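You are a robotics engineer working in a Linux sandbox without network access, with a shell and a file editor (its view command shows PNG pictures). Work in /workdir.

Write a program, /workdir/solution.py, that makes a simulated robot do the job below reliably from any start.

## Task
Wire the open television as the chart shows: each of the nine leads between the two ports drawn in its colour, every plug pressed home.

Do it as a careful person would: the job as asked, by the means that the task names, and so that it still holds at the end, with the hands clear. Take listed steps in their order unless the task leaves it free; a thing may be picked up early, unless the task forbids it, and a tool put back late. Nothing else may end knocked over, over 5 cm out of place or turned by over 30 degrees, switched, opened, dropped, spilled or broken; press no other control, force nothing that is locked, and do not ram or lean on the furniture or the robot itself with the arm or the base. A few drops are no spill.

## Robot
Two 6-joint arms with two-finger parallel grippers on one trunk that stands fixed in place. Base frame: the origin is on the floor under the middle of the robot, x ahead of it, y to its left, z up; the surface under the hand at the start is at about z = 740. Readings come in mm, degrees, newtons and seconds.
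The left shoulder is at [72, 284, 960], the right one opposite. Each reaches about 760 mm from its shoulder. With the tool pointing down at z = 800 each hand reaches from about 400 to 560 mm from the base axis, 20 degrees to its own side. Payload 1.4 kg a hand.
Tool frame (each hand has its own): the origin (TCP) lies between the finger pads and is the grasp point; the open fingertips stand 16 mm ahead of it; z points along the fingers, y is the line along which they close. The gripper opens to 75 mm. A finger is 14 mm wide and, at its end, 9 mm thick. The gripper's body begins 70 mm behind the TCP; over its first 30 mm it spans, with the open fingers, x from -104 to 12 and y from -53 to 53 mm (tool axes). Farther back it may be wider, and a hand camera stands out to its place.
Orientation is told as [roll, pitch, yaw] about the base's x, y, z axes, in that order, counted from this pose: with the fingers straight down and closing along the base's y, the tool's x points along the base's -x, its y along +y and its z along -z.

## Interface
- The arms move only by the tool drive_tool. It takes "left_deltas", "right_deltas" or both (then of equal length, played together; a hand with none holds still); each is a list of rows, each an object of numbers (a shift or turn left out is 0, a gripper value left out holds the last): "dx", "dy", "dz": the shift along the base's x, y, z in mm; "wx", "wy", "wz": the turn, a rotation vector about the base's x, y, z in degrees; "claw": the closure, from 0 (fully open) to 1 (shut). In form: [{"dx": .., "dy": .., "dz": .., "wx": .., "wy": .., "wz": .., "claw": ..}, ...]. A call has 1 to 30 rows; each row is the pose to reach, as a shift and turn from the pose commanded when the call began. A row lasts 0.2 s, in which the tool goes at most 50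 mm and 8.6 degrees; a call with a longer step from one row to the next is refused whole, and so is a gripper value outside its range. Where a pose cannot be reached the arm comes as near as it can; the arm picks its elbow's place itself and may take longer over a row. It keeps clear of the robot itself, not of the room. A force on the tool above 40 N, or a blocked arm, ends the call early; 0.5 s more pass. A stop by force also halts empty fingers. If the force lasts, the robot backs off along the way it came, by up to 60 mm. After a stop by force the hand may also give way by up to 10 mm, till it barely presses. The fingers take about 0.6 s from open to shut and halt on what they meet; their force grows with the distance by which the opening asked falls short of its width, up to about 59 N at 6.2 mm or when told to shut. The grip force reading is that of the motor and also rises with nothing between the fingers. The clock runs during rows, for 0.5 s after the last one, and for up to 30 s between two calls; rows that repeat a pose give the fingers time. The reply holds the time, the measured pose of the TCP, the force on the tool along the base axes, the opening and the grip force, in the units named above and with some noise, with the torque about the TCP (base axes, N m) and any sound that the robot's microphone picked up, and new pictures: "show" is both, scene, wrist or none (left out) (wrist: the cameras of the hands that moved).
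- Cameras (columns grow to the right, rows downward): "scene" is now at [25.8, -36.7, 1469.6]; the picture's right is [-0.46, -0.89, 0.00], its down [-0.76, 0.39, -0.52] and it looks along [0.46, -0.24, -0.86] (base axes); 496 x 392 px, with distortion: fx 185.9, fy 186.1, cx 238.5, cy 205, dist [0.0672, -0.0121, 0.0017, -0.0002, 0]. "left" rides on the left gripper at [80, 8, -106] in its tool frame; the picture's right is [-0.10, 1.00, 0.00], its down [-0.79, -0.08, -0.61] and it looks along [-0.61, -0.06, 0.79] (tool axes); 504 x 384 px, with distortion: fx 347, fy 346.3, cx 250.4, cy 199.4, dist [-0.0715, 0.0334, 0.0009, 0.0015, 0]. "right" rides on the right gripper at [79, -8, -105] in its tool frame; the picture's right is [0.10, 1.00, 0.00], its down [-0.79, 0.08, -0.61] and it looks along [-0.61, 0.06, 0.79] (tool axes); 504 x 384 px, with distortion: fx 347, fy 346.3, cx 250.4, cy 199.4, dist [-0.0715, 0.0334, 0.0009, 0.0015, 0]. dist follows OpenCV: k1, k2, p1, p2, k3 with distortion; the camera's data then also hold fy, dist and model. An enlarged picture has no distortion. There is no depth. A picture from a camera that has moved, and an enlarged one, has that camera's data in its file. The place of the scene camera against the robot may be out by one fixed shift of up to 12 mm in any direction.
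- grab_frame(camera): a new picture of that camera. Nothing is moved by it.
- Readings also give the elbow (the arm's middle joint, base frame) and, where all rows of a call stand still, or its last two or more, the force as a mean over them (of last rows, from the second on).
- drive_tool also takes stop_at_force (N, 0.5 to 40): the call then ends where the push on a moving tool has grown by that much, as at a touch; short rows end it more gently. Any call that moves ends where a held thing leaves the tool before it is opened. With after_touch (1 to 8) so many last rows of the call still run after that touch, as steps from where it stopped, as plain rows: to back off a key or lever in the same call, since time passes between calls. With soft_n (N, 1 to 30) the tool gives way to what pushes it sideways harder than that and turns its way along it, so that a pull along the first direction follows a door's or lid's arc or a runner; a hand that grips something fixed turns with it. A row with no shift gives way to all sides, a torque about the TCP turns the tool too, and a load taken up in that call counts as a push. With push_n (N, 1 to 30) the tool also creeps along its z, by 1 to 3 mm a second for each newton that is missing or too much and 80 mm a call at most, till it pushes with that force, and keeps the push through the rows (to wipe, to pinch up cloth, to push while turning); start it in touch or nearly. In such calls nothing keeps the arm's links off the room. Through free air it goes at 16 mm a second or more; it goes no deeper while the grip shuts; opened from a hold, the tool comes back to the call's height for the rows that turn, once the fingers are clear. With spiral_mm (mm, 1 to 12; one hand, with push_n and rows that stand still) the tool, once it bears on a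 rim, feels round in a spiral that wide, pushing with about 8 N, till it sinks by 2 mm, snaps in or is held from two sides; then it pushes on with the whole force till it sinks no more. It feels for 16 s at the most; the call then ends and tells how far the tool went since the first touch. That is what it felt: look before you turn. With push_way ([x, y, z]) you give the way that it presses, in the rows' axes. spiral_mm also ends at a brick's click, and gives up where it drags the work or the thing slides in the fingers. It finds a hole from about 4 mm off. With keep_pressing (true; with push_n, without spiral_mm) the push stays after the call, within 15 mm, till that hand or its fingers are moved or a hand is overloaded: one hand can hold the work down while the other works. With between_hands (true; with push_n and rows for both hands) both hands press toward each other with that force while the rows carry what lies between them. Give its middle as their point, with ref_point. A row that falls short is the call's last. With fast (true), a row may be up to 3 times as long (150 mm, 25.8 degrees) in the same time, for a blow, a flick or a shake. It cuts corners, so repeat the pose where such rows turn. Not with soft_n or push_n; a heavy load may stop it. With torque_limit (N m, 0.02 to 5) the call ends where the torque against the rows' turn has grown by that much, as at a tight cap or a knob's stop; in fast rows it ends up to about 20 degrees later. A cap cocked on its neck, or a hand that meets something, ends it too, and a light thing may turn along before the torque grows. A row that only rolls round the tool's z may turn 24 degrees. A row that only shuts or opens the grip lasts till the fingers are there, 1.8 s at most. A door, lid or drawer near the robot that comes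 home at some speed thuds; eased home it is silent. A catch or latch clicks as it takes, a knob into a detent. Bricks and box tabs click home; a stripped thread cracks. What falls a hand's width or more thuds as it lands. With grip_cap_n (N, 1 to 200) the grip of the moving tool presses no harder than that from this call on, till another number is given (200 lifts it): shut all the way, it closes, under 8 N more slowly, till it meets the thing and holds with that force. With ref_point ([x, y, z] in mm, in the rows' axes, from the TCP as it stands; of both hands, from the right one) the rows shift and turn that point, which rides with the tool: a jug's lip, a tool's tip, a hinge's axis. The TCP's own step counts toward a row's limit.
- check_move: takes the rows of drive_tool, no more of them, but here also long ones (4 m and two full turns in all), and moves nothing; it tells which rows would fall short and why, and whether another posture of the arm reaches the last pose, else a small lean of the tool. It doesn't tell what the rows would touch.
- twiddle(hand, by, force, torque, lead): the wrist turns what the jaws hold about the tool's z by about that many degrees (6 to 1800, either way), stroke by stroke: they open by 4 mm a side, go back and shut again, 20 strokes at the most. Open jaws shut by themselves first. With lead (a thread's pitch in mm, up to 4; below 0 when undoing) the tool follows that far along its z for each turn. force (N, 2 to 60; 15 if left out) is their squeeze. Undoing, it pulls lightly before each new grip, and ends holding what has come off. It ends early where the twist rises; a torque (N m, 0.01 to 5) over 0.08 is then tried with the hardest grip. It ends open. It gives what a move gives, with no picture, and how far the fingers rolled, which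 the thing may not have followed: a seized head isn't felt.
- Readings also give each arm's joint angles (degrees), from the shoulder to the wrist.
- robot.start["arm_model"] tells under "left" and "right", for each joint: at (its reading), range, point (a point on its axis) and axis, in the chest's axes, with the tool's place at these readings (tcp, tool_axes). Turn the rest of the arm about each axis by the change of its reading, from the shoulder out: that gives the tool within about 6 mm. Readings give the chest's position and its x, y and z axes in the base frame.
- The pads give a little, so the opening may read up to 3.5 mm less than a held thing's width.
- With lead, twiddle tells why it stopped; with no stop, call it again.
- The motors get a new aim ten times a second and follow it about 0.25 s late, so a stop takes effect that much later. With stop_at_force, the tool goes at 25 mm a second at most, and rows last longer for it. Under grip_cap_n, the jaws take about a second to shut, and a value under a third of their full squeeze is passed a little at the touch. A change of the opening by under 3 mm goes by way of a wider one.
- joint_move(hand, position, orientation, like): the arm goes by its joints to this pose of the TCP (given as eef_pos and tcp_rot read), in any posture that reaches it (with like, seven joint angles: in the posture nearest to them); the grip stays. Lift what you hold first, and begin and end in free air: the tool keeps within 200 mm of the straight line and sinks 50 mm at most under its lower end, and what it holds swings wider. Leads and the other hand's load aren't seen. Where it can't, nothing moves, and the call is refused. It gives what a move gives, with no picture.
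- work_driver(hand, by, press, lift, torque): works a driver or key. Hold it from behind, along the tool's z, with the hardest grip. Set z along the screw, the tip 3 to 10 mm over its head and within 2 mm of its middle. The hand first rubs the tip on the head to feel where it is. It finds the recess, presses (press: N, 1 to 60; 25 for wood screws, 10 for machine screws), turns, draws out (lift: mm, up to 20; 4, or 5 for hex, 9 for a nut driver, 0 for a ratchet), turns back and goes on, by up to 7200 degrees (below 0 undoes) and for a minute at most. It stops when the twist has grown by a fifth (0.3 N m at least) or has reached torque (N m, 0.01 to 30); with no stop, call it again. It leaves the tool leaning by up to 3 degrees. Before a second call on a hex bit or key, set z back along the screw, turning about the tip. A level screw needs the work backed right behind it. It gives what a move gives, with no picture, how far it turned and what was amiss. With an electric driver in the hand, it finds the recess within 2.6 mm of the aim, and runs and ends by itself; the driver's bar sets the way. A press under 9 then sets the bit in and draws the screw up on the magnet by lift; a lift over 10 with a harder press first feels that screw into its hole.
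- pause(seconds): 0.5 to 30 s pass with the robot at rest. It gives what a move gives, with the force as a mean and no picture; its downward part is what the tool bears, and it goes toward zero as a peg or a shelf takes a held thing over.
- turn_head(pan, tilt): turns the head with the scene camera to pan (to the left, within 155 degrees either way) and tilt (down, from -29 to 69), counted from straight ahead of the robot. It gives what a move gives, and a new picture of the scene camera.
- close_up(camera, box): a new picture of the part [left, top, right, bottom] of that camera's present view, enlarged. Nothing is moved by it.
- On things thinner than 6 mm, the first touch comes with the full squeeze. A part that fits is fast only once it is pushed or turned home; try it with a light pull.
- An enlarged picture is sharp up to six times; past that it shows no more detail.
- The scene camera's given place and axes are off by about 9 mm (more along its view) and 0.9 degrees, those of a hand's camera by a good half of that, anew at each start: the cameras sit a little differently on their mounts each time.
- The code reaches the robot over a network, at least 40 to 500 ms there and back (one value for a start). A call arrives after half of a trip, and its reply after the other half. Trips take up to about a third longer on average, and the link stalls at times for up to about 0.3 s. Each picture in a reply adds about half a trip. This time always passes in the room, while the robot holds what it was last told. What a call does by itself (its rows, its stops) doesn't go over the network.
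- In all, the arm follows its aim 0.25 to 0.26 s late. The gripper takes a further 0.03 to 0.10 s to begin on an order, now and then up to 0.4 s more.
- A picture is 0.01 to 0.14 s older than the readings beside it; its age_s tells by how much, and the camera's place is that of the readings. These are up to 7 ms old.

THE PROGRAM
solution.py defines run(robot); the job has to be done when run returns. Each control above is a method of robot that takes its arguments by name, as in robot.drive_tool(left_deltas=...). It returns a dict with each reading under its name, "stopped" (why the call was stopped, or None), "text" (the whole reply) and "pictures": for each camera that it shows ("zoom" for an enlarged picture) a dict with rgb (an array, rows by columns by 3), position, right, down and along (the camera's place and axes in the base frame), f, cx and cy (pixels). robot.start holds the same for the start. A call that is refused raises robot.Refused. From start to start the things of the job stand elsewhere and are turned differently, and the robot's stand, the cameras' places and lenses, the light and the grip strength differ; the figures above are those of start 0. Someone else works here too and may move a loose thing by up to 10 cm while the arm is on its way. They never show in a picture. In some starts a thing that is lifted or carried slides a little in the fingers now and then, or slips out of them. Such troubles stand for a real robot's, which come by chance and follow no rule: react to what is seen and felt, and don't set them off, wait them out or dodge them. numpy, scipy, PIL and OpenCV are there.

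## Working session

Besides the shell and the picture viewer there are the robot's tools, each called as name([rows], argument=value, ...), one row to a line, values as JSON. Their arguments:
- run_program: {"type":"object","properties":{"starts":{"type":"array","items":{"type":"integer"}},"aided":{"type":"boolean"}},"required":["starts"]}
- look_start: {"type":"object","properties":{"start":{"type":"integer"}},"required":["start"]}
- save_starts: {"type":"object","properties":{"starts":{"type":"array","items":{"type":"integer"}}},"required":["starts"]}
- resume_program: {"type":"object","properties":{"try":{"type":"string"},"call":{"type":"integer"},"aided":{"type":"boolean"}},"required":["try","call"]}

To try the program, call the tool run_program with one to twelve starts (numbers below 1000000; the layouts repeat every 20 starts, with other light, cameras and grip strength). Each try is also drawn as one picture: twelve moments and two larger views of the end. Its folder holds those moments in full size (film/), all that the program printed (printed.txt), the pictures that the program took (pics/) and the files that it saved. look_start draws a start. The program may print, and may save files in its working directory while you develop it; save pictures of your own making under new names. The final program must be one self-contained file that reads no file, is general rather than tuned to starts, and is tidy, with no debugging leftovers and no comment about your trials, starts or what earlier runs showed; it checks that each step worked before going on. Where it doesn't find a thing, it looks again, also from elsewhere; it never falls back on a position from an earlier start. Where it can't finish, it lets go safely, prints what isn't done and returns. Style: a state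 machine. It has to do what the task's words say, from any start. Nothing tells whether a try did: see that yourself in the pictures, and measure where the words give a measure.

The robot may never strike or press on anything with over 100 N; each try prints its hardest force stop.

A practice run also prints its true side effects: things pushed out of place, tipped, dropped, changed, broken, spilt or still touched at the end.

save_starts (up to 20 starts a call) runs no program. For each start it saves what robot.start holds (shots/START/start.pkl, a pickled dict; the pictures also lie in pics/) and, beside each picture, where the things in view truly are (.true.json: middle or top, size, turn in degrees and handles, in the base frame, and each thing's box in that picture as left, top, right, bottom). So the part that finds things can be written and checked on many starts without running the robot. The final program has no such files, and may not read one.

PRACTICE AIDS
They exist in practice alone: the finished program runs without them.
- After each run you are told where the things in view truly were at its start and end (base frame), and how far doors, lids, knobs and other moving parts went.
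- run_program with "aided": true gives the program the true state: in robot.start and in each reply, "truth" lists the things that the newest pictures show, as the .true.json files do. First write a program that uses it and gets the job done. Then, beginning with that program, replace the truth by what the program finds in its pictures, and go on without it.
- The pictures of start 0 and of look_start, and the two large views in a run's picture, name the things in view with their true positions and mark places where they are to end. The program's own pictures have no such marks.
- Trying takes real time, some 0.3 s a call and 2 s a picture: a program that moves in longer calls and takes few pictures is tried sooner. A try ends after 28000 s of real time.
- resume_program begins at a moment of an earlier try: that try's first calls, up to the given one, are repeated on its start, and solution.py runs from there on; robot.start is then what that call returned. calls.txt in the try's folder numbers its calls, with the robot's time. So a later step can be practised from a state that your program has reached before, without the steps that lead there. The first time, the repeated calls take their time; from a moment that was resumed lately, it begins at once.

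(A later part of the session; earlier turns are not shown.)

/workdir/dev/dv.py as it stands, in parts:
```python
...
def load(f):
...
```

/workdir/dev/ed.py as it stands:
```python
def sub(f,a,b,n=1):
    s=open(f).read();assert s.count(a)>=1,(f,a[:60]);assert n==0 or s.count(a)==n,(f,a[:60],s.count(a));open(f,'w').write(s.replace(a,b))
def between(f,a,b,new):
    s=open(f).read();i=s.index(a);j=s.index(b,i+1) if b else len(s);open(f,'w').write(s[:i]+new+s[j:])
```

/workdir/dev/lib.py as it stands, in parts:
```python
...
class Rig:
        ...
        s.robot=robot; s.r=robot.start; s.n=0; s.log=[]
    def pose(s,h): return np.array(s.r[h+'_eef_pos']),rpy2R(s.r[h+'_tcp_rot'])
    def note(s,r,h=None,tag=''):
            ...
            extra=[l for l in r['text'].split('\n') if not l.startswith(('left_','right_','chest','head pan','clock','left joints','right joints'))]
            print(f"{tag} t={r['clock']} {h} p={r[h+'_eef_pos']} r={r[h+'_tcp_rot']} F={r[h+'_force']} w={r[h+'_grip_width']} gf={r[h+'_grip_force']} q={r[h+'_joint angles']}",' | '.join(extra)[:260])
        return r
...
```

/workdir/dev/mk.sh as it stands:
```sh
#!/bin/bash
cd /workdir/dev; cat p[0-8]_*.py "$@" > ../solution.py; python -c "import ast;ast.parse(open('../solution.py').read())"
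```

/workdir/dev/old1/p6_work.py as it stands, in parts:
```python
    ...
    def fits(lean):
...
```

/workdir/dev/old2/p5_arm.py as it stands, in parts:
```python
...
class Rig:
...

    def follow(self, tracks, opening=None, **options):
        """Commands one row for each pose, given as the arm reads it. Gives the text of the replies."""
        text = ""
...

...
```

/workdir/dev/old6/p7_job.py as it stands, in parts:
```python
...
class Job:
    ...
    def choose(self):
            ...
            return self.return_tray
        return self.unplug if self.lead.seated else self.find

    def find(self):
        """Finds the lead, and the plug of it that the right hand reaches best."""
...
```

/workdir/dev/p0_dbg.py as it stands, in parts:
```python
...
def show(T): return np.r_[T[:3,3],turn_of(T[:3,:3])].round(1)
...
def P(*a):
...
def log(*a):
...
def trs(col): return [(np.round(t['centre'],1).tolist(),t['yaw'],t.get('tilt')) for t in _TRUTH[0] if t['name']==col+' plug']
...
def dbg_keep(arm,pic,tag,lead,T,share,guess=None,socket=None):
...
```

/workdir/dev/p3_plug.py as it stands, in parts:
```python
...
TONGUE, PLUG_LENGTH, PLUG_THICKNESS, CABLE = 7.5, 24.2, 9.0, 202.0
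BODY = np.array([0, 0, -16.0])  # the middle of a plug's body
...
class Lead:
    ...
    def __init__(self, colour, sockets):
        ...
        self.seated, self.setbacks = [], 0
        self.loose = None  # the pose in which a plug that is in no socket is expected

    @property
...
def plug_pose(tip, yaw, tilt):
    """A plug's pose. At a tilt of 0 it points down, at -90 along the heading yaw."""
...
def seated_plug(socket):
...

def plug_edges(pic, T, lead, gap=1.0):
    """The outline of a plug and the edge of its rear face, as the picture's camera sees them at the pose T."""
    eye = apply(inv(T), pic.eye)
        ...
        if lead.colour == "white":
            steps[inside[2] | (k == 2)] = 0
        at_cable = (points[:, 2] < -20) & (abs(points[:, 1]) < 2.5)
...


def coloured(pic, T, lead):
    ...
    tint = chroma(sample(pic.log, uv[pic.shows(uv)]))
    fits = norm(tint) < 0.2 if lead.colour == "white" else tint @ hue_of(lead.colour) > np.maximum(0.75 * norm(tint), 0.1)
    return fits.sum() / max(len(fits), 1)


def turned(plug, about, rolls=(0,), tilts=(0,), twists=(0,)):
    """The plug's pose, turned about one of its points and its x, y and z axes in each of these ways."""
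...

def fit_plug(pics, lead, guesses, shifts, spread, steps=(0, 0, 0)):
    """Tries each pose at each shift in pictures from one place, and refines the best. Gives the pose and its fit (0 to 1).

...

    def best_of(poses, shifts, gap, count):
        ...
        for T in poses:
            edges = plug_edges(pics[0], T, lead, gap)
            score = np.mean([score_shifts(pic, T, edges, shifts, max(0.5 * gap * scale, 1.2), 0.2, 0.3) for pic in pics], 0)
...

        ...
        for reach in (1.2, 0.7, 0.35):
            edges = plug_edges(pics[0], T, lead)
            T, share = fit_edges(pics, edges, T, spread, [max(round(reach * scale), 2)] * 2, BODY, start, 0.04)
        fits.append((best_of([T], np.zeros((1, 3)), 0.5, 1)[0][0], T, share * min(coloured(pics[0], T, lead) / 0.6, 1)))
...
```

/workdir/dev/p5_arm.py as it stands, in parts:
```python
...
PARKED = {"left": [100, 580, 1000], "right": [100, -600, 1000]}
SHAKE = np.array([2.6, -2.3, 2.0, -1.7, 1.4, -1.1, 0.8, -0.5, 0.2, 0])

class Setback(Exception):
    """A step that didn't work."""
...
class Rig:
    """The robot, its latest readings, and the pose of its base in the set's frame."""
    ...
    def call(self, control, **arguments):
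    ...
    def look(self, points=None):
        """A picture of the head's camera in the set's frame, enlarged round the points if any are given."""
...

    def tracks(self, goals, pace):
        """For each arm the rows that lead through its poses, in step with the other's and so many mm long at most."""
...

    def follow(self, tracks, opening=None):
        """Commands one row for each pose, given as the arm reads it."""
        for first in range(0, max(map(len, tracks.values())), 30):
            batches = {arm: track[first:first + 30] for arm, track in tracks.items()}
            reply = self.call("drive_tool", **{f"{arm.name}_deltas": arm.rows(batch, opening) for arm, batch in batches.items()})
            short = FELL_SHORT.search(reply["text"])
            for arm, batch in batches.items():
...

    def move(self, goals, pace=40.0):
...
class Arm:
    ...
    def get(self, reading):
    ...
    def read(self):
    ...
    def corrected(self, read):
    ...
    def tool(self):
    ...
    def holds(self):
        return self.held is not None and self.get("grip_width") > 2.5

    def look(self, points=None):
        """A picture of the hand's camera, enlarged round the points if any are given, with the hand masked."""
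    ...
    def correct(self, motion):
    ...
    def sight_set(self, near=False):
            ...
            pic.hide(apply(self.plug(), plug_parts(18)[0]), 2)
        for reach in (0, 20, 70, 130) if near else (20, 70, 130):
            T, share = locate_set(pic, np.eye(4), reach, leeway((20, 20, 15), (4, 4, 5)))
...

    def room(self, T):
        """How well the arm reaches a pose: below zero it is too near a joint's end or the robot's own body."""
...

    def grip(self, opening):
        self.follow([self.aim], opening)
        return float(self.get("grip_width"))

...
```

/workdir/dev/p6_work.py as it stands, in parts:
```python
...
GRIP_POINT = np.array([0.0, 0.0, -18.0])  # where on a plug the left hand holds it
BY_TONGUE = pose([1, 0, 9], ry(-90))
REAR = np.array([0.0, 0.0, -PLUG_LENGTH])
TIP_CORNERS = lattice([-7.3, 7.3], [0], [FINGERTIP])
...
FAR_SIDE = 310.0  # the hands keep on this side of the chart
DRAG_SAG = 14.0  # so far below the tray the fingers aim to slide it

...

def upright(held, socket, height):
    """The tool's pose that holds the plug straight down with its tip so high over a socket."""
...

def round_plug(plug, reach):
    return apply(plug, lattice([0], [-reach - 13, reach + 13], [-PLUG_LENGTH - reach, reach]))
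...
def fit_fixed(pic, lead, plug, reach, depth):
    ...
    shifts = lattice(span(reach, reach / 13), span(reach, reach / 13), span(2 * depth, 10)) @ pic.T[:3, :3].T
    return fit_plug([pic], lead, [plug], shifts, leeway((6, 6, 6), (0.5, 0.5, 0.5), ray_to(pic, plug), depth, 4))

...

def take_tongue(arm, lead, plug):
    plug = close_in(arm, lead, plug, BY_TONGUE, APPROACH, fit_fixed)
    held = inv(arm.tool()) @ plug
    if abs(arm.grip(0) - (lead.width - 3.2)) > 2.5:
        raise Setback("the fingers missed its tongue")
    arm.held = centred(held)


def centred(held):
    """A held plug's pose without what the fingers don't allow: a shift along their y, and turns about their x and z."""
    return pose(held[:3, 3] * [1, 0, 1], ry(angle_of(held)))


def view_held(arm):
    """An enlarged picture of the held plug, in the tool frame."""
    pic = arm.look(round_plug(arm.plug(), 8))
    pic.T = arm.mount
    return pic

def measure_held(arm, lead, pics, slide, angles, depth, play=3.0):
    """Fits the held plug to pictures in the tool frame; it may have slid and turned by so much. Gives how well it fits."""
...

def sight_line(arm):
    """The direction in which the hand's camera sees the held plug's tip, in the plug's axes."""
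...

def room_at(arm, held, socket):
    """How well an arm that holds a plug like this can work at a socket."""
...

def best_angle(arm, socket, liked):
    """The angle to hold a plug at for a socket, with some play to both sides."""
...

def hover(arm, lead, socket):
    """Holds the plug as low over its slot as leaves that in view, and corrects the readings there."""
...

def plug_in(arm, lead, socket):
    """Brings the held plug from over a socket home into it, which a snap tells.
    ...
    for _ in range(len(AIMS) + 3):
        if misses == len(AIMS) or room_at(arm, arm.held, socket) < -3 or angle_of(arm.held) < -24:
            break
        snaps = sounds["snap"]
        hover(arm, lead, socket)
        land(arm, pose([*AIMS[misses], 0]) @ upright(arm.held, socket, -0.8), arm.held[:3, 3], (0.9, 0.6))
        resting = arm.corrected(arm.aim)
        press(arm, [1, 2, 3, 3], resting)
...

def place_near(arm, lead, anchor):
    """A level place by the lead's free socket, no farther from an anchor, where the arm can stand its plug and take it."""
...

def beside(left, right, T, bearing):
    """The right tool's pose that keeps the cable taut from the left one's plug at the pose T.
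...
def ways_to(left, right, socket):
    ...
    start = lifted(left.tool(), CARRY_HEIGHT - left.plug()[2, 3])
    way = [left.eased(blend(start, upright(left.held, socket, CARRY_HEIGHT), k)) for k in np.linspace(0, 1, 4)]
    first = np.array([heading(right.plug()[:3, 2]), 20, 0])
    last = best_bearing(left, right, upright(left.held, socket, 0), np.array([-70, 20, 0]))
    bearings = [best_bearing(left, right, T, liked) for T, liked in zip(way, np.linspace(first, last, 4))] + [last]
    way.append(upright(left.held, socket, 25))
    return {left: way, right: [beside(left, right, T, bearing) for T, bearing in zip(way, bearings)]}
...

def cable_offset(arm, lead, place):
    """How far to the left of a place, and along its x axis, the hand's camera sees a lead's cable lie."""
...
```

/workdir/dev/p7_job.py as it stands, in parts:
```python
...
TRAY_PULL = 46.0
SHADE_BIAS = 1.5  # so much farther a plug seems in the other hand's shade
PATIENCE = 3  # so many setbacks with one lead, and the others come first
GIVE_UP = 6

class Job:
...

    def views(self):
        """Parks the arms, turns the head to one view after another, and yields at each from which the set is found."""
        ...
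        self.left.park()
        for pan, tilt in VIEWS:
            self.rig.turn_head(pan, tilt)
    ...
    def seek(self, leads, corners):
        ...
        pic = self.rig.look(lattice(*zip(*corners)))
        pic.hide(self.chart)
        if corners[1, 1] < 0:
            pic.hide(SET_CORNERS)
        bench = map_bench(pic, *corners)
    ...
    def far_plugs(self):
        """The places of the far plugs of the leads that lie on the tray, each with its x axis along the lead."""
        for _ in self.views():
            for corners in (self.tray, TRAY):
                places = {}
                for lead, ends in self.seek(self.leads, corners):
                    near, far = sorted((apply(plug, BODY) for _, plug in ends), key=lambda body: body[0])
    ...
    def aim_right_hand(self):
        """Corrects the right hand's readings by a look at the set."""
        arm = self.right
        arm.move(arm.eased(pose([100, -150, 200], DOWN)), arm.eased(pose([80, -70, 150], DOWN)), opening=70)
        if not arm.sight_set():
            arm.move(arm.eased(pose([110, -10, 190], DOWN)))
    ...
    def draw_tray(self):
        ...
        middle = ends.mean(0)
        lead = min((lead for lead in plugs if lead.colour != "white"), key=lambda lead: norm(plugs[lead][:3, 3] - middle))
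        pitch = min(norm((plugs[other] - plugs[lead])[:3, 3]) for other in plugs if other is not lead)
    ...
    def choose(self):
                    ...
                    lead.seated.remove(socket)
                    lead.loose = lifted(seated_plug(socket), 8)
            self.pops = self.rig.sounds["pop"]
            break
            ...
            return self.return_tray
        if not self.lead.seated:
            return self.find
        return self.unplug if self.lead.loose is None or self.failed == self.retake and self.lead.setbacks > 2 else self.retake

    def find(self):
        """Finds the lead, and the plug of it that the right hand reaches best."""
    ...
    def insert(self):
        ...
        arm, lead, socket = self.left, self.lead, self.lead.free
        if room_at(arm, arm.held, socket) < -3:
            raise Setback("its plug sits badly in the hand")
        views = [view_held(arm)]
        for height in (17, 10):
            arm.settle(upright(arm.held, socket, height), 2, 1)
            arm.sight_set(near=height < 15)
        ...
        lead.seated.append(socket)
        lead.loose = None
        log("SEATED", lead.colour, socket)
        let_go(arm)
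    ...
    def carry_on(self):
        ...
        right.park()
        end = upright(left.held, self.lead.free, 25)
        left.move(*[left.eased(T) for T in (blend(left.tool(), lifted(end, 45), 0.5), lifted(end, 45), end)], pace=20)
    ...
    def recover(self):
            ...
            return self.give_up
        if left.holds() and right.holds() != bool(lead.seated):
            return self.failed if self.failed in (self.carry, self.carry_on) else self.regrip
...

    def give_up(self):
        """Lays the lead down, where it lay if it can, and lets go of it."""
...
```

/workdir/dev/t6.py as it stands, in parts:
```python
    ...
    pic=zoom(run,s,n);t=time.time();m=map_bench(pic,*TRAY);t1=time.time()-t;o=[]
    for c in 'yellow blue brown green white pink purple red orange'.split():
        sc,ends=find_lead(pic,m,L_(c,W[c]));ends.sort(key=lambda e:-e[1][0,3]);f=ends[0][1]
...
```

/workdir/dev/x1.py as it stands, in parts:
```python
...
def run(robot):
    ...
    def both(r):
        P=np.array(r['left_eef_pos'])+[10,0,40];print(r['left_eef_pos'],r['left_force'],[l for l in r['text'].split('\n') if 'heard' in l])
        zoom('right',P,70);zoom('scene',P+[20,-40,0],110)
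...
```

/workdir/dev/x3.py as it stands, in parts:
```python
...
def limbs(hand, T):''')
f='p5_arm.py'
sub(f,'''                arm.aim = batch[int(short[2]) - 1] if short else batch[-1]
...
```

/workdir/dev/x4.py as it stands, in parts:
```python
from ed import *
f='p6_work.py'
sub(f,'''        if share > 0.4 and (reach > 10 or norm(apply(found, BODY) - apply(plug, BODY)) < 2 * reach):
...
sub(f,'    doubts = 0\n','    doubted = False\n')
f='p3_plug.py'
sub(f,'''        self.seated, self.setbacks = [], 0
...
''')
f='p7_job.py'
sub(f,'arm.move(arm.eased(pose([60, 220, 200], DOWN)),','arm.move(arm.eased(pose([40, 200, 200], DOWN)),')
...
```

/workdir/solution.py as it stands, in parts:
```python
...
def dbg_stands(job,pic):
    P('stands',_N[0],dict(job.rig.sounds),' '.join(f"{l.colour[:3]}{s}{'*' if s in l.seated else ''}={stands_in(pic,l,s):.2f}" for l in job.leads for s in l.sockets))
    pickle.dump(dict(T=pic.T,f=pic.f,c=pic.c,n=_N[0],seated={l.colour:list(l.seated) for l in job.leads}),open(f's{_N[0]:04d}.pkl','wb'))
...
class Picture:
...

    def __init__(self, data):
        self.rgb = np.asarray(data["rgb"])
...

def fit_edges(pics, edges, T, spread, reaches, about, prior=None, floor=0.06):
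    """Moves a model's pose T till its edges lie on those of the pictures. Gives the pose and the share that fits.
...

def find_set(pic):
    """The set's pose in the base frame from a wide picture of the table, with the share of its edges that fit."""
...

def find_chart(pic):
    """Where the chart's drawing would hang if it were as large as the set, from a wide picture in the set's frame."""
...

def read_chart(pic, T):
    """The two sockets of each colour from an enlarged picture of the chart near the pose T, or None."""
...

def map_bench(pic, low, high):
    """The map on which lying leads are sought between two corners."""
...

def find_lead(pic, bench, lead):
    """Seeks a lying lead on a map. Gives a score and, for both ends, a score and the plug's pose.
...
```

View /workdir/dev/a.png

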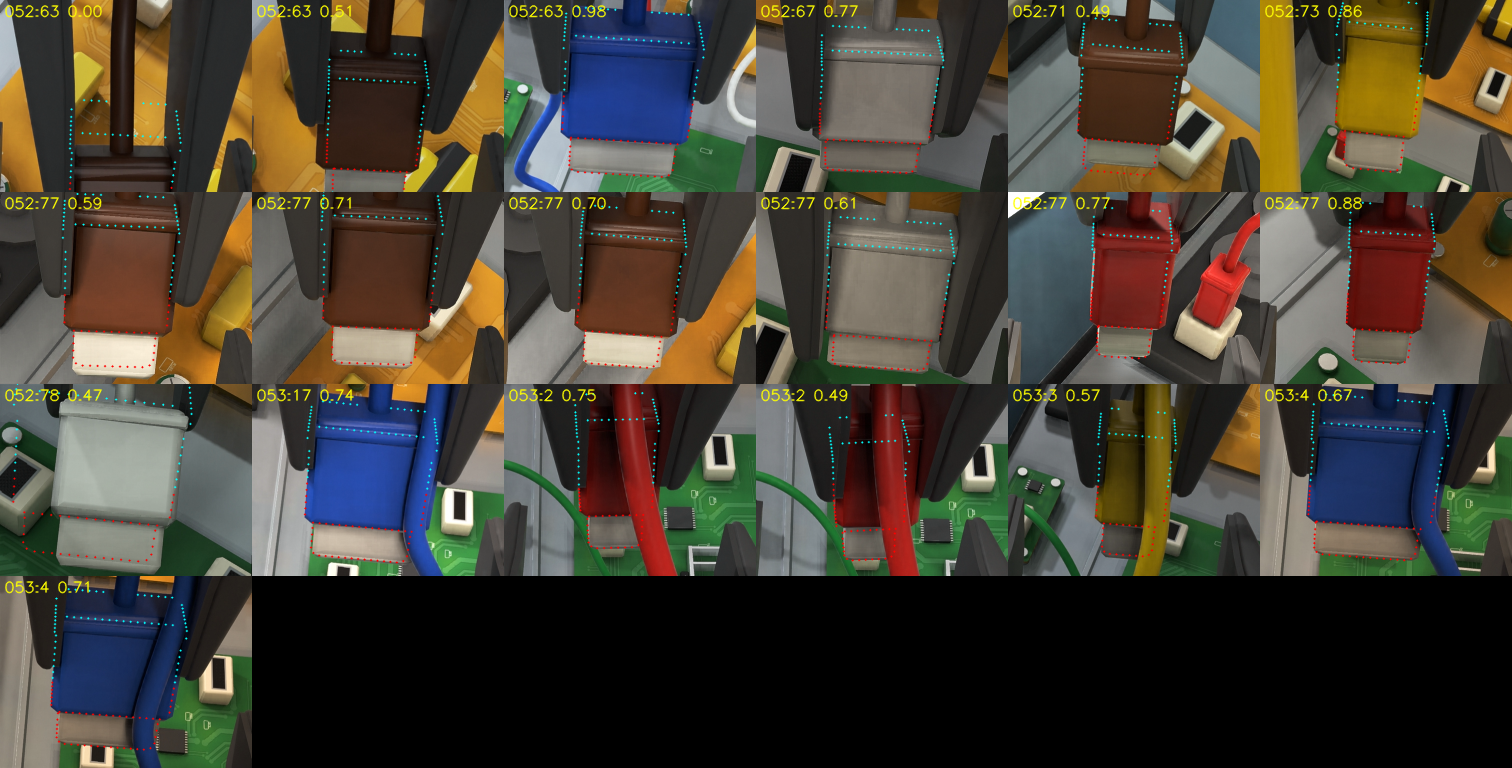

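```bash
cd /workdir/dev; cat > x5.py <<'E'
from ed import *
# ---- p3: white in shade
sub('p3_plug.py','def plug_edges(pic, T, lead, gap=1.0):\n    """The outline of a plug and the edge of its rear face, as the picture\'s camera sees them at the pose T."""',
 'def plug_edges(pic, T, lead, gap=1.0, shaded=False):\n    """The outline of a plug and the edge of its rear face, as the picture\'s camera sees them at the pose T.\n\n    In a hand\'s shade a white plug may be darker than what lies behind it.\n    """')
sub('p3_plug.py','steps[inside[2] | (k == 2)] = 0','steps[inside[2] | (k == 2) | shaded] = 0')
sub('p3_plug.py','norm(tint) < 0.2 if','norm(tint) < 0.35 if')
sub('p3_plug.py','spread, steps=(0, 0, 0)):','spread, steps=(0, 0, 0), shaded=False):')
sub('p3_plug.py','plug_edges(pics[0], T, lead, gap)','plug_edges(pics[0], T, lead, gap, shaded)')
sub('p3_plug.py','edges = plug_edges(pics[0], T, lead)\n','edges = plug_edges(pics[0], T, lead, 1.0, shaded)\n')
sub('p3_plug.py','        self.loose = None  # the pose in which a plug that is in no socket is expected\n','')
# ---- p5
sub('p5_arm.py','''    def follow(self, tracks, opening=None):
        """Commands''','''    def follow(self, tracks, opening=None, **options):
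        """Commands''')
sub('p5_arm.py','''            reply = self.call("drive_tool", **{f"{arm.name}_deltas": arm.rows(batch, opening) for arm, batch in batches.items()})
''','''            rows = {f"{arm.name}_deltas": arm.rows(batch, opening) for arm, batch in batches.items()}
            reply = self.call("drive_tool", **rows, **options)
''')
sub('p5_arm.py','self.get("grip_width") > 2.5','self.get("grip_width") > 5')
between('p5_arm.py','        for reach in (0, 20, 70, 130) if near','    def room(self, T):','''        as_read, spread = self.tool() @ inv(self.rig.base @ self.read()), leeway((20, 20, 15), (4, 4, 5))
        guesses = [(np.eye(4), 0)] * near + [(np.eye(4), 20)]
        guesses += [(lifted(T, height), 90) for height in (0, 22, -22) for T in (np.eye(4), as_read)]
        best, most = None, 0.55
        for guess, reach in guesses:
            T, share = locate_set(pic, guess, reach, spread)
            if reach > 20:
                T, share = locate_set(pic, T, 0, spread)
            log("sight", self.name, reach, show(inv(self.tool()) @ inv(T) @ self.tool()), round(share, 2))
            if share > most:
                best, most = T, share
                if share > 0.7 or norm((inv(T) @ self.tool() - self.tool())[:3, 3]) < (15 if near else 25):
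                    break
        if best is not None:
            self.correct(inv(best))
        return best is not None

''')
sub('p5_arm.py','''    def grip(self, opening):
        self.follow([self.aim], opening)
''','''    def grip(self, opening, **options):
        self.rig.follow({self: [self.aim]}, opening, **options)
''')
sub('p5_arm.py','''    def tracks(self, goals, pace):''','''    def hide_arms(self, pic):
        for arm in (self.left, self.right):
            for *centre, radius in limbs(arm.name, arm.read()):
                pic.hide(apply(self.base, centre + radius * BALL))

    def tracks(self, goals, pace):''')
sub('p5_arm.py','SHAKE = np','BALL = unit(lattice(*[[-1, 0, 1]] * 3))\nSHAKE = np')
# ---- p6
sub('p6_work.py','BY_TONGUE = pose([1, 0, 9], ry(-90))','BY_TONGUE = pose([1, 0, 7], ry(-97))')
between('p6_work.py','def upright(held','def round_plug','''def upright(held, socket, height, lean=0):
    """The tool's pose that holds the plug straight down, but for a lean, with its tip so high over a socket."""
    return pose(mouth(socket) + height * UP, ry(lean) @ DOWN) @ inv(held)


''')
sub('p6_work.py','ray_to(pic, plug), depth, 4))','ray_to(pic, plug), depth, 4), shaded=True)')
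between('p6_work.py','def take_tongue','def centred','''def take_tongue(arm, lead, plug):
    """Takes a plug from the other hand. Where the camera has misjudged its distance, the fingers shut on its body or on air."""
    plug = close_in(arm, lead, plug, BY_TONGUE, [(60, 36, 8), *APPROACH[1:]], fit_fixed)
    for _ in range(4):
        held = inv(arm.tool()) @ plug
        excess = arm.grip(0) - (lead.width - 4.2)
        log("   tongue", excess)
        if abs(excess) < 1.2:
            arm.held = centred(held)
            return
        arm.grip(lead.width + 22)
        plug = arm.tool() @ pose((4.5 if excess > 0 else -6) * unit((held - arm.mount)[:3, 3])) @ inv(arm.tool()) @ plug
        arm.settle(plug @ inv(BY_TONGUE), 1.0, 2, 5)
    raise Setback("the fingers missed its tongue")


''')
between('p6_work.py','def measure_held','def sight_line','''def measure_held(arm, lead, pics, slide, angles, depth, play=3.0, least=0.35):
    """Fits the held plug to pictures in the tool frame; it may have slid and turned by so much. Gives how well it fits."""
    ray, guess = ray_to(pics[0], arm.held), centred(arm.held)
    across = guess[:3, :3] @ unit(np.cross(ray, [0, 1, 0]))
    shifts = np.array([a * across + [0, b, 0] for a in span(slide, 0.25) for b in span(1.0, 0.5)])
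    guesses, spread = turned(guess, apply(inv(guess), PAD), tilts=angles), leeway((2, 0.6, 2), (0.7, play, 0.7), ray, depth)
    held, share = fit_plug(pics, lead, guesses, shifts, spread, shaded=arm.name == "left")
    dbg_keep(arm, pics[-1], "held", lead, held, share, arm.held)
    if share > least:
        arm.held = held
    return share


def check_hold(arm, lead, pics):
    """Measures the held plug anew: near where it was, and farther off if it clearly fits better there."""
    share = measure_held(arm, lead, pics, 3, span(4, 4), 0.7)
    if share < 0.55:
        measure_held(arm, lead, pics, 7, span(28, 4), 1.0, least=max(share + 0.12, 0.5))


''')
between('p6_work.py','def room_at','def best_angle','''def room_at(arm, held, socket, lean=0):
    """How well an arm that holds a plug like this can work at a socket."""
    seated = upright(held, socket, -TONGUE, lean)
    return min(map(arm.room, [upright(held, socket, 18, lean), seated, arm.pressing(seated, held[:3, 3], PRESS)]))


def best_lean(arm, socket):
    """The least lean of the held plug that lets the arm work at a socket."""
    if room_at(arm, arm.held, socket) >= 0:
        return 0
    return max(range(-12, 13), key=lambda lean: min(room_at(arm, arm.held, socket, lean), 0) - abs(lean) / 5)


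def at_port(arm, socket, height):
    return upright(arm.held, socket, height, best_lean(arm, socket))


''')
between('p6_work.py','def hover','def plug_in','''def hover(arm, lead, socket, lean):
    """Holds the plug as low over its slot as leaves that in view, and corrects the readings there."""
    ray = sight_line(arm) @ ry(lean)
    height = np.clip(4.5 * ray[2] / abs(ray[0]), 4.5, 11)
    arm.settle(upright(arm.held, socket, height, lean), 0.8, 2)
    if not sight_mouth(arm, lead, socket):
        arm.settle(upright(arm.held, socket, height + 5, lean), 2, 1)
        arm.sight_set(near=True)
        sight_mouth(arm, lead, socket)
        arm.settle(upright(arm.held, socket, height, lean), 0.8, 2)


''')
sub('p6_work.py','''        if misses == len(AIMS) or room_at(arm, arm.held, socket) < -3 or angle_of(arm.held) < -24:
            break
        snaps = sounds["snap"]
        hover(arm, lead, socket)
        land(arm, pose([*AIMS[misses], 0]) @ upright(arm.held, socket, -0.8), arm.held[:3, 3], (0.9, 0.6))
''','''        snaps, lean = sounds["snap"], best_lean(arm, socket)
        log("   lean", lean, room_at(arm, arm.held, socket, lean))
        if misses == len(AIMS) or room_at(arm, arm.held, socket, lean) < -4 or angle_of(arm.held) < -24:
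            break
        hover(arm, lead, socket, lean)
        land(arm, pose([*AIMS[misses], 0]) @ upright(arm.held, socket, -0.8, lean), arm.held[:3, 3], (0.9, 0.6))
''')
between('p6_work.py','def place_near','def beside','''def withdraw(arm, rise, distance=25):
    """Opens the fingers a little, draws them back where there is room for it, and lifts them."""
    arm.held = None
    arm.grip(min(arm.get("grip_width") + 17, OPENING))
    clear = max(backed(arm.tool(), distance), lifted(arm.tool(), 25), key=lambda T: min(arm.room(T), -2))
    try:
        arm.move(clear, arm.eased(lifted(clear, rise)), pace=20)
    except Setback:
        arm.aim = arm.read()
        arm.follow([lifted(arm.aim, height) for height in range(15, rise + 1, 15)])


def let_go(arm):
    """Takes the load off a seated plug and lets go of it."""
    arm.held = None
    arm.wiggle([blend(arm.corrected(arm.aim), lifted(arm.tool(), -1), k) for k in (0.4, 0.7, 1, 1, 1)])
    withdraw(arm, 100)


''')
sub('p6_work.py','blend(start, upright(left.held, socket, CARRY_HEIGHT), k)','blend(start, at_port(left, socket, CARRY_HEIGHT), k)')
sub('p6_work.py','best_bearing(left, right, upright(left.held, socket, 0),','best_bearing(left, right, at_port(left, socket, 0),')
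sub('p6_work.py','way.append(upright(left.held, socket, 25))','way.append(left.eased(at_port(left, socket, 25)))')
sub('p6_work.py','def cable_offset','''def level(arm, yaw, height):
    """The tool's pose with the fingers level and the camera below, at the place where a lead is hung."""
    return arm.rig.base @ plug_pose([*HANGING_PLACE, height], yaw, -90)


def hung(arm, yaw, height):
    """The tool's pose that lets the held plug's cable hang down from that place."""
    def leant(lean):
        T = arm.rig.base @ plug_pose((0, 0, 0), yaw, lean)
        return pose(level(arm, yaw, height)[:3, 3] - apply(T @ arm.held, REAR)) @ T

    return max(map(leant, np.linspace(-180 - angle_of(arm.held), -90, 8)), key=lambda T: min(arm.room(T), 2))


def stretch(left, right, lead):
    """Draws the cable that hangs from the right hand through the left one's fingers, till it is straight."""
    right.settle(hung(right, 80, 1200), 3, 2, 30)
    left.move(backed(level(left, -80, 1160), 90), opening=OPENING)
    left.settle(backed(level(left, -80, 1160), 60), 2, 1)
    pic = left.look(round_plug(right.plug(), 36))
    seen, share = fit_fixed(pic, lead, right.plug(), 36, 8)
    dbg_keep(left, pic, "hung", lead, seen, share, right.plug())
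    if share < 0.3:
        raise Setback("its plug isn't where it should be")
    left.correct(pose(apply(right.plug(), BODY) - apply(seen, BODY)))
    left.settle(backed(level(left, -80, 1160), -6), 2, 1)
    dbg_hang(left, right, lead, "before")
    if dbg_pinch(left) < 0.8:
        raise Setback("the fingers missed its cable")
    ways = {left: [backed(level(left, -80, height), -6) for height in (1110, 1060, 1010)],
            right: [hung(right, 80, height) for height in (1222, 1244, 1266)]}
    left.rig.move(ways, 10)
    log("   stretched", apply(left.tool(), (0, 0, 0)) - apply(right.plug(), REAR), left.get("force"), left.get("grip_width"))
    dbg_hang(left, right, lead, "taut")
    left.rig.move({arm: [arm.tool()] for arm in ways}, 10)
    left.grip(60, grip_cap_n=200)
    left.move(backed(left.tool(), 60), pace=20)


def fit_hanging(pic, lead, plug, reach, depth):
    """Fits a plug that hangs by its cable, twisted any way."""
    guesses = turned(plug, BODY, span(12, 12), span(12, 12), range(-90, 90, 15))
    shifts = lattice(span(reach, reach / 14), span(reach, reach / 14), span(2 * depth, 2 * depth)) @ pic.T[:3, :3].T
    return fit_plug([pic], lead, guesses, shifts, leeway((6, 6, 6), (5, 5, 8), ray_to(pic, plug), depth), (5, 5, 7), True)


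def sight_hanging(left, right, lead, twist):
    """Brings the left hand before the plug that hangs from the right one with this twist. Gives its place and true twist."""
    right.settle(hung(right, 45 - twist / 2, 1250), 3, 1)
    yaw = heading(right.plug()[:3, 1]) - 90
    plug = plug_pose(apply(right.plug(), REAR) - (CABLE + PLUG_LENGTH) * UP, yaw + twist, 0)
    plug = close_in(left, lead, plug, BY_FACES, [(55, 32, 6)], fit_hanging)
    dbg_hang(left, right, lead, "free")
    return apply(plug, BODY), (heading(plug[:3, 1]) - yaw) % 180 - 90


def untwist(left, right, lead):
    """Turns the hanging plug against the held one, till both lie the same way."""
    expected = 0.0
    for _ in range(6):
        body, twist = sight_hanging(left, right, lead, expected)
        log("   twist", twist, body - apply(right.plug(), REAR))
        if abs(twist) < 15:
            return
        if abs(twist - expected) > 20:
            expected = twist
            continue
        left.settle(pose(body, left.tool()[:3, :3]), 2, 1, 12)
        if abs(left.grip(0) - (PLUG_THICKNESS - 1.4)) < 1.2:
            spins = np.linspace(0, 0.5 * twist + 8 * np.sign(twist), 4)[1:]
            left.rig.move({arm: [nudge(np.r_[0, 0, 0, 0, 0, -SIDES[arm.name] * spin], body) @ arm.corrected(arm.aim) for spin in spins]
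                           for arm in (left, right)}, 15)
        left.grip(50)
        left.move(backed(left.tool(), 55), pace=20)
        expected = 0.0


def cable_offset''')
sub('p6_work.py','REAR = np.array','BY_FACES = pose(R=ry(90) @ rz(-90)) @ pose(-BODY)  # how the left hand holds a hanging plug to untwist its cable\nREAR = np.array')
sub('p6_work.py','DRAG_SAG = 14.0','HANGING_PLACE = (350, -10)  # in the base frame\nDRAG_SAG = 14.0')
# ---- p7
sub('p7_job.py','GIVE_UP = 6','GIVE_UP = 8')
sub('p7_job.py','SHADE_BIAS = 1.5','PASSING = plug_pose([380, -40, 1120], -45, -90) @ pose(R=rz(90))  # in the base frame, where a loose lead changes hands\nSHADE_BIAS = 1.5')
sub('p7_job.py','    def views(self):','    def views(self, first=0):')
sub('p7_job.py','for pan, tilt in VIEWS:','for pan, tilt in np.roll(VIEWS, -first, 0).tolist():')
sub('p7_job.py','        pic.hide(self.chart)\n','        pic.hide(self.chart)\n        self.rig.hide_arms(pic)\n')
sub('p7_job.py','''        for _ in self.views():
            for corners in (self.tray, TRAY):
                places = {}
                for lead, ends in self.seek(self.leads, corners):''','''        for _ in self.views():
            for corners in (self.tray, TRAY):
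                places = {}
                for lead, ends in self.seek([lead for lead in self.leads if lead.colour != "white"], corners):''')
sub('p7_job.py','"""The places of the far plugs of the leads that','"""The places of the far plugs of the coloured leads that')
sub('p7_job.py','min((lead for lead in plugs if lead.colour != "white"), key=','min(plugs, key=')
sub('p7_job.py','                    lead.loose = lifted(seated_plug(socket), 8)\n','')
between('p7_job.py','        if not self.lead.seated:\n            return self.find','    def find(self)','''        return self.unplug if self.lead.seated else self.find

''')
sub('p7_job.py','''        arm = self.right
        for _ in self.views():
            for corners in (self.tray, TRAY, ON_SET, BENCH):''','''        arm = self.right
        for _ in self.views(self.lead.setbacks):
            for corners in (self.tray, TRAY, ON_SET, BENCH):''')
sub('p7_job.py','''        if room_at(arm, arm.held, socket) < -3:
            raise Setback("its plug sits badly in the hand")
''','')
sub('p7_job.py','arm.settle(upright(arm.held, socket, height), 2, 1)','arm.settle(arm.eased(at_port(arm, socket, height)), 2, 1)')
sub('p7_job.py','        lead.loose = None\n','')
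sub('p7_job.py','end = upright(left.held, self.lead.free, 25)','end = at_port(left, self.lead.free, 25)')
between('p7_job.py','        if left.holds() and right.holds() != bool','    def give_up','''        if left.holds() and right.holds() != bool(lead.seated) and self.failed in (self.carry, self.carry_on):
            return self.failed
        return self.resume if right.holds() else self.give if left.holds() else self.choose

    def resume(self):
        """Goes on with the lead in the right hand alone."""
        left, right = self.left, self.right
        if left.holds():
            withdraw(left, 100)
        if self.lead.seated:
            return self.hand_over
        left.park()
        right.move(right.eased(lifted(right.tool(), max(290 - right.tool()[2, 3], 0))), pace=20)
        return self.stand if self.failed == self.straighten and self.lead.setbacks % 2 else self.straighten

    def straighten(self):
        """Takes the bends and the twist out of the lead in the right hand, so that its other plug will stand."""
        left, right, lead = self.left, self.right, self.lead
        measure_held(right, lead, [view_held(right)], 3, span(40, 8), 1.0)
        stretch(left, right, lead)
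        untwist(left, right, lead)
        left.park()
        return self.stand

    def unplug(self):
        """Pulls out the one seated plug of a lead whose other plug has come loose, to begin anew."""
        arm, lead, pops = self.left, self.lead, self.rig.sounds["pop"]
        socket = lead.seated[0]
        angle = best_angle(arm, socket, LIKED_ANGLE)
        self.come_over(upright(held_at(angle), socket, -TONGUE))
        take_body(arm, lead, seated_plug(socket), angle, APPROACH, fit_fixed)
        lead.seated.clear()
        arm.move(lifted(arm.tool(), 40), pace=4)
        self.pops += self.rig.sounds["pop"] - pops
        return self.give

    def give(self):
        """Passes the left hand's plug to the right hand."""
        left, right, lead = self.left, self.right, self.lead
        left.move(left.eased(lifted(left.tool(), (70 if lead.seated else 240) - left.plug()[2, 3])), pace=10)
        check_hold(left, lead, [view_held(left)])
        if lead.seated:
            plug = meeting(left, right, mouth(lead.seated[0]), (left.held, BY_TONGUE), lead.setbacks)
        else:
            plug = self.rig.base @ PASSING
        left.settle(plug @ inv(left.held), 2, 1)
        right.move(right.eased(pose([100, -260, 220], DOWN)), right.eased(backed(plug @ inv(BY_TONGUE), 90)), opening=60)
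        if lead.seated:
            right.sight_set()
        dbg_hang(left, right, lead, "give")
        take_tongue(right, lead, left.plug())
        withdraw(left, 30, 90)
        return self.resume

''')
E
python x5.py && cat >> p0_dbg.py <<'E'
def dbg_hang(left,right,lead,tag):
    rig=left.rig;c=(left.tool()[:3,3]+right.tool()[:3,3])/2
    if tag!='free':
        left.look()
    P('  hang',tag,_N[0],'R',apply(inv(rig.base),right.tool()[:3,3]),'L',apply(inv(rig.base),left.tool()[:3,3]),trs(lead.colour))
def dbg_pinch(left):
    k=_SEED%3
    P('  pinch',k)
    return left.grip(0,grip_cap_n=[1.5,3][k]) if k<2 else left.grip(4.5)
E
cat > e35.py <<'E'

def ONLY(seed):
    return [('pink',),('brown',),('white',),('red',),('blue',),('purple',),('yellow',),('orange',),('green',)][seed//3%9]
_call2=Rig.call
def call2(self,control,**k):
    if self.reply['clock']>760: print('time cap');raise KeyboardInterrupt
    return _call2(self,control,**k)
Rig.call=call2
def run(robot):
    try: Job(robot).run()
    except KeyboardInterrupt: pass
_let_go=let_go;_DONE=set()
def let_go(arm):
    if not arm.rig.right.holds() and 'pop' not in _DONE:
        _DONE.add('pop');P('TEST pop');arm.move(lifted(arm.tool(),10),lifted(arm.tool(),22),pace=5);arm.move(pose([20,-10,0])@arm.tool(),pace=8)
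    _let_go(arm)
TRAY_PULL=0.0
E
./mk.sh e35.py; python -m pyflakes ../solution.py 2>/dev/null | head; cat fake.py | head -60
```

```text
from all import *
import all as A
A.log=lambda *a:None
PAIRS=dict(pink=(14,17),blue=(13,16),purple=(12,15),white=(10,9),orange=(8,11),brown=(3,7),red=(2,6),yellow=(1,5),green=(0,4))
LAY=pickle.load(open('layouts.pkl','rb'))
STRAIGHT=[0,2,3,4,5,7,9,11,12,13,14,17,18,19]
class FR: pass
def fake(S):
    rig=FR();rig.base=inv(S);arms=[]
    for n in ('left','right'):
        a=Arm.__new__(Arm);a.rig,a.name,a.shift,a.tilt,a.held=rig,n,np.zeros(3),np.eye(3),None;arms.append(a)
    return arms
```

```bash
cd /workdir/dev; cat > dry.py <<'E'
# dry run of a built solution on a perfect kinematic stand-in: catches program errors and reach problems
import sys,pickle,os,traceback,inspect,tempfile,numpy as np
src=sys.argv[1];start=sys.argv[2];POP=len(sys.argv)>3
G={};exec(compile(open(src).read(),src,'exec'),G);globals().update({k:v for k,v in G.items() if not k.startswith('__')})
os.chdir(tempfile.mkdtemp())
class Fake:
    class Refused(Exception): pass
    def __init__(s):
        s.start=pickle.load(open(f'/workdir/shots/{start}/start.pkl','rb'));s.r=dict(s.start);s.r['text']='';s.r['stopped']=None
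        s.T={h:pose(s.r[h+'_eef_pos'],Rotation.from_euler('xyz',s.r[h+'_tcp_rot'],degrees=True).as_matrix()@DOWN) for h in SIDES}
        s.M={h:inv(s.T[h])@Picture(s.r['pictures'][h]).T for h in SIDES};s.worst={}
    def reply(s,text=''):
        for h in SIDES: s.r[h+'_eef_pos']=s.T[h][:3,3].copy();s.r[h+'_tcp_rot']=Rotation.from_matrix(s.T[h][:3,:3]@DOWN).as_euler('xyz',degrees=True)
        return dict(s.r,text=text)
    def drive_tool(s,left_deltas=None,right_deltas=None,**k):
        names=[f.function for f in inspect.stack(0)];text='';st=next(n for n in names[::-1] if hasattr(Job,n) and n not in('run','__init__'))
        assert not(left_deltas and right_deltas) or len(left_deltas)==len(right_deltas)
        for h,rows in(('left',left_deltas),('right',right_deltas)):
            if not rows: continue
            assert len(rows)<=30;T0=s.T[h]
            for r in rows:
                T=pose(T0[:3,3]+[r['dx'],r['dy'],r['dz']],turn([r['wx'],r['wy'],r['wz']])@T0[:3,:3]);d=inv(s.T[h])@T
                assert norm(d[:3,3])<=50 and norm(turn_of(d[:3,:3]))<=8.6,(st,show(d))
                s.T[h]=T;w=s.worst.setdefault(st,[99,99,999])
                w[0]=min(w[0],round(joint_margin(h,T)));w[1]=min(w[1],round(clearance(h,T)));w[2]=min(w[2],round(apart(s.T['left'],s.T['right'])))
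                if 'claw' in r:
                    o=75*(1-r['claw']);assert 0<=r['claw']<=1
                    if o<1 and JOB.lead: o=1.5 if 'stretch' in names else 7.6 if 'untwist' in names else JOB.lead.width-(1.4 if h=='left' else 4.2)
                    s.r[h+'_grip_width']=o
            s.r['clock']+=0.2*len(rows)+.7
        if 'press' in names and len(left_deltas)>=4: text='heard: snap'
        return s.reply(text)
    def pic(s,camera):
        d=dict(s.start['pictures'][camera])
        if camera!='scene': T=s.T[camera]@s.M[camera];d.update(position=T[:3,3],right=T[:3,0],down=T[:3,1],along=T[:3,2])
        return d
    def grab_frame(s,camera): return dict(text='',pictures={camera:s.pic(camera)})
    def close_up(s,camera,box): assert box[0]>=0 and box[1]>=0;return dict(text='',pictures={'zoom':s.pic(camera)})
    def turn_head(s,pan,tilt): return s.reply()
PAIRS=dict(pink=(14,17),blue=(13,16),purple=(12,15),white=(10,9),orange=(8,11),brown=(3,7),red=(2,6),yellow=(1,5),green=(0,4))
S=find_set(Picture(pickle.load(open(f'/workdir/shots/{start}/start.pkl','rb'))['pictures']['scene']))
G['find_set']=lambda pic:(S[0],.8);G['read_chart']=lambda *a:PAIRS;G['find_chart']=lambda pic:pose([400,0,100])
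G['locate_set']=lambda pic,T,*a:(np.eye(4),.8);G['cable_offset']=lambda *a:0;G['drag']=lambda *a:DR.append(a[2]);DR=[]
_n=[0];_fp=fit_plug
def fp(pics,lead,guesses,*a,**k):
    _n[0]+=1
    if _n[0]<3: _fp(pics,lead,guesses,*a,**k)
    if len(guesses)==108:
        TW.append(TW.pop(0));return guesses[len(guesses)//2-6+6]@pose(R=rz(0)) if 0 else (guesses[48+6]@nudge(np.r_[0,0,0,0,0,TW[-1]],BODY),.8)
    return guesses[len(guesses)//2],.8
TW=[80,0,-70,0,0];G['fit_plug']=fp;G['fit_edges']=lambda pics,e,T,*a,**k:(np.eye(4),.9)
order='yellow blue brown green white pink purple red orange'.split()
def fl(pic,bench,lead):
    y=-150-27*order.index(lead.colour);x=sum(DR);return 2,[(1,plug_pose([240+x,y,-39.5],0,-90)),(1,plug_pose([-10+x,y,-39.5],180,-90))]
G['find_lead']=fl;G['map_bench']=lambda *a:None;_out=set()
def si(pic,lead,socket):
    if POP and len(lead.seated)==2 and lead not in _out and sys._getframe(1).f_code.co_name!='<genexpr>': _out.add(lead);return 0
    return 1
G['stands_in']=si
f=Fake();JOB=Job(f);JOB.run();print(round(f.r['clock']),{l.colour:l.setbacks for l in JOB.leads if l.setbacks},f.worst)
if os.path.exists('log.txt'): os.system("grep -E 'SETBACK|twist' log.txt | grep -v ' out ' | cut -c1-100 | head -12")
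E
./mk.sh; time python dry.py ../solution.py 0 pop 2>&1 | tail -20
```

```text
../solution.py:25: RuntimeWarning: invalid value encountered in arccos
  if tag=='held': W=tool@T;P('  held',_N[0],'a',angle_of(T),'grip',apply(T,GRIP_POINT),'moved',show(inv(guess)@T)[:3],'sh',share,'tilt',np.degrees(np.arccos(-W[2,2])),'true',t and t[2])
../solution.py:879: UserWarning: Gimbal lock detected. Setting third angle to zero since it is not possible to uniquely determine all angles.
  reply = getattr(self.robot, control)(**arguments)
   twist -80.0 [   0.     0.  -210.2]
   twist -80.0 [   0.     0.  -210.2]
   twist 70.0 [   0.     0.  -210.2]
   twist 70.0 [   0.     0.  -210.2]
   twist 0.0 [   0.     0.  -210.2]
   twist -80.0 [   0.     0.  -210.2]
   twist -80.0 [   0.     0.  -210.2]
   twist 70.0 [   0.     0.  -210.2]
   twist 70.0 [   0.     0.  -210.2]
   twist 0.0 [   0.     0.  -210.2]
   twist -80.0 [   0.     0.  -210.2]
   twist -80.0 [   0.     0.  -210.2]
All leads are wired.
3911 {} {'survey': [5, 90, 157], 'draw_tray': [7, 99, 363], 'pick': [8, 99, 363], 'stand': [7, 99, 344], 'take': [8, 74, 43], 'carry': [8, 28, 8], 'insert': [12, 27, 52], 'hand_over': [10, 13, -12], 'carry_on': [6, 38, -10], 'choose': [8, 75, 284], 'unplug': [8, 41, 235], 'give': [7, 57, -2], 'resume': [8, 99, 83], 'straighten': [8, 89, -3], 'return_tray': [7, 99, 363]}
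real	1m50.259s
user	1m37.799s
sys	0m1.170s
```

```bash
cd /workdir/dev; ./mk.sh e35.py
```

```text
(no output)
```

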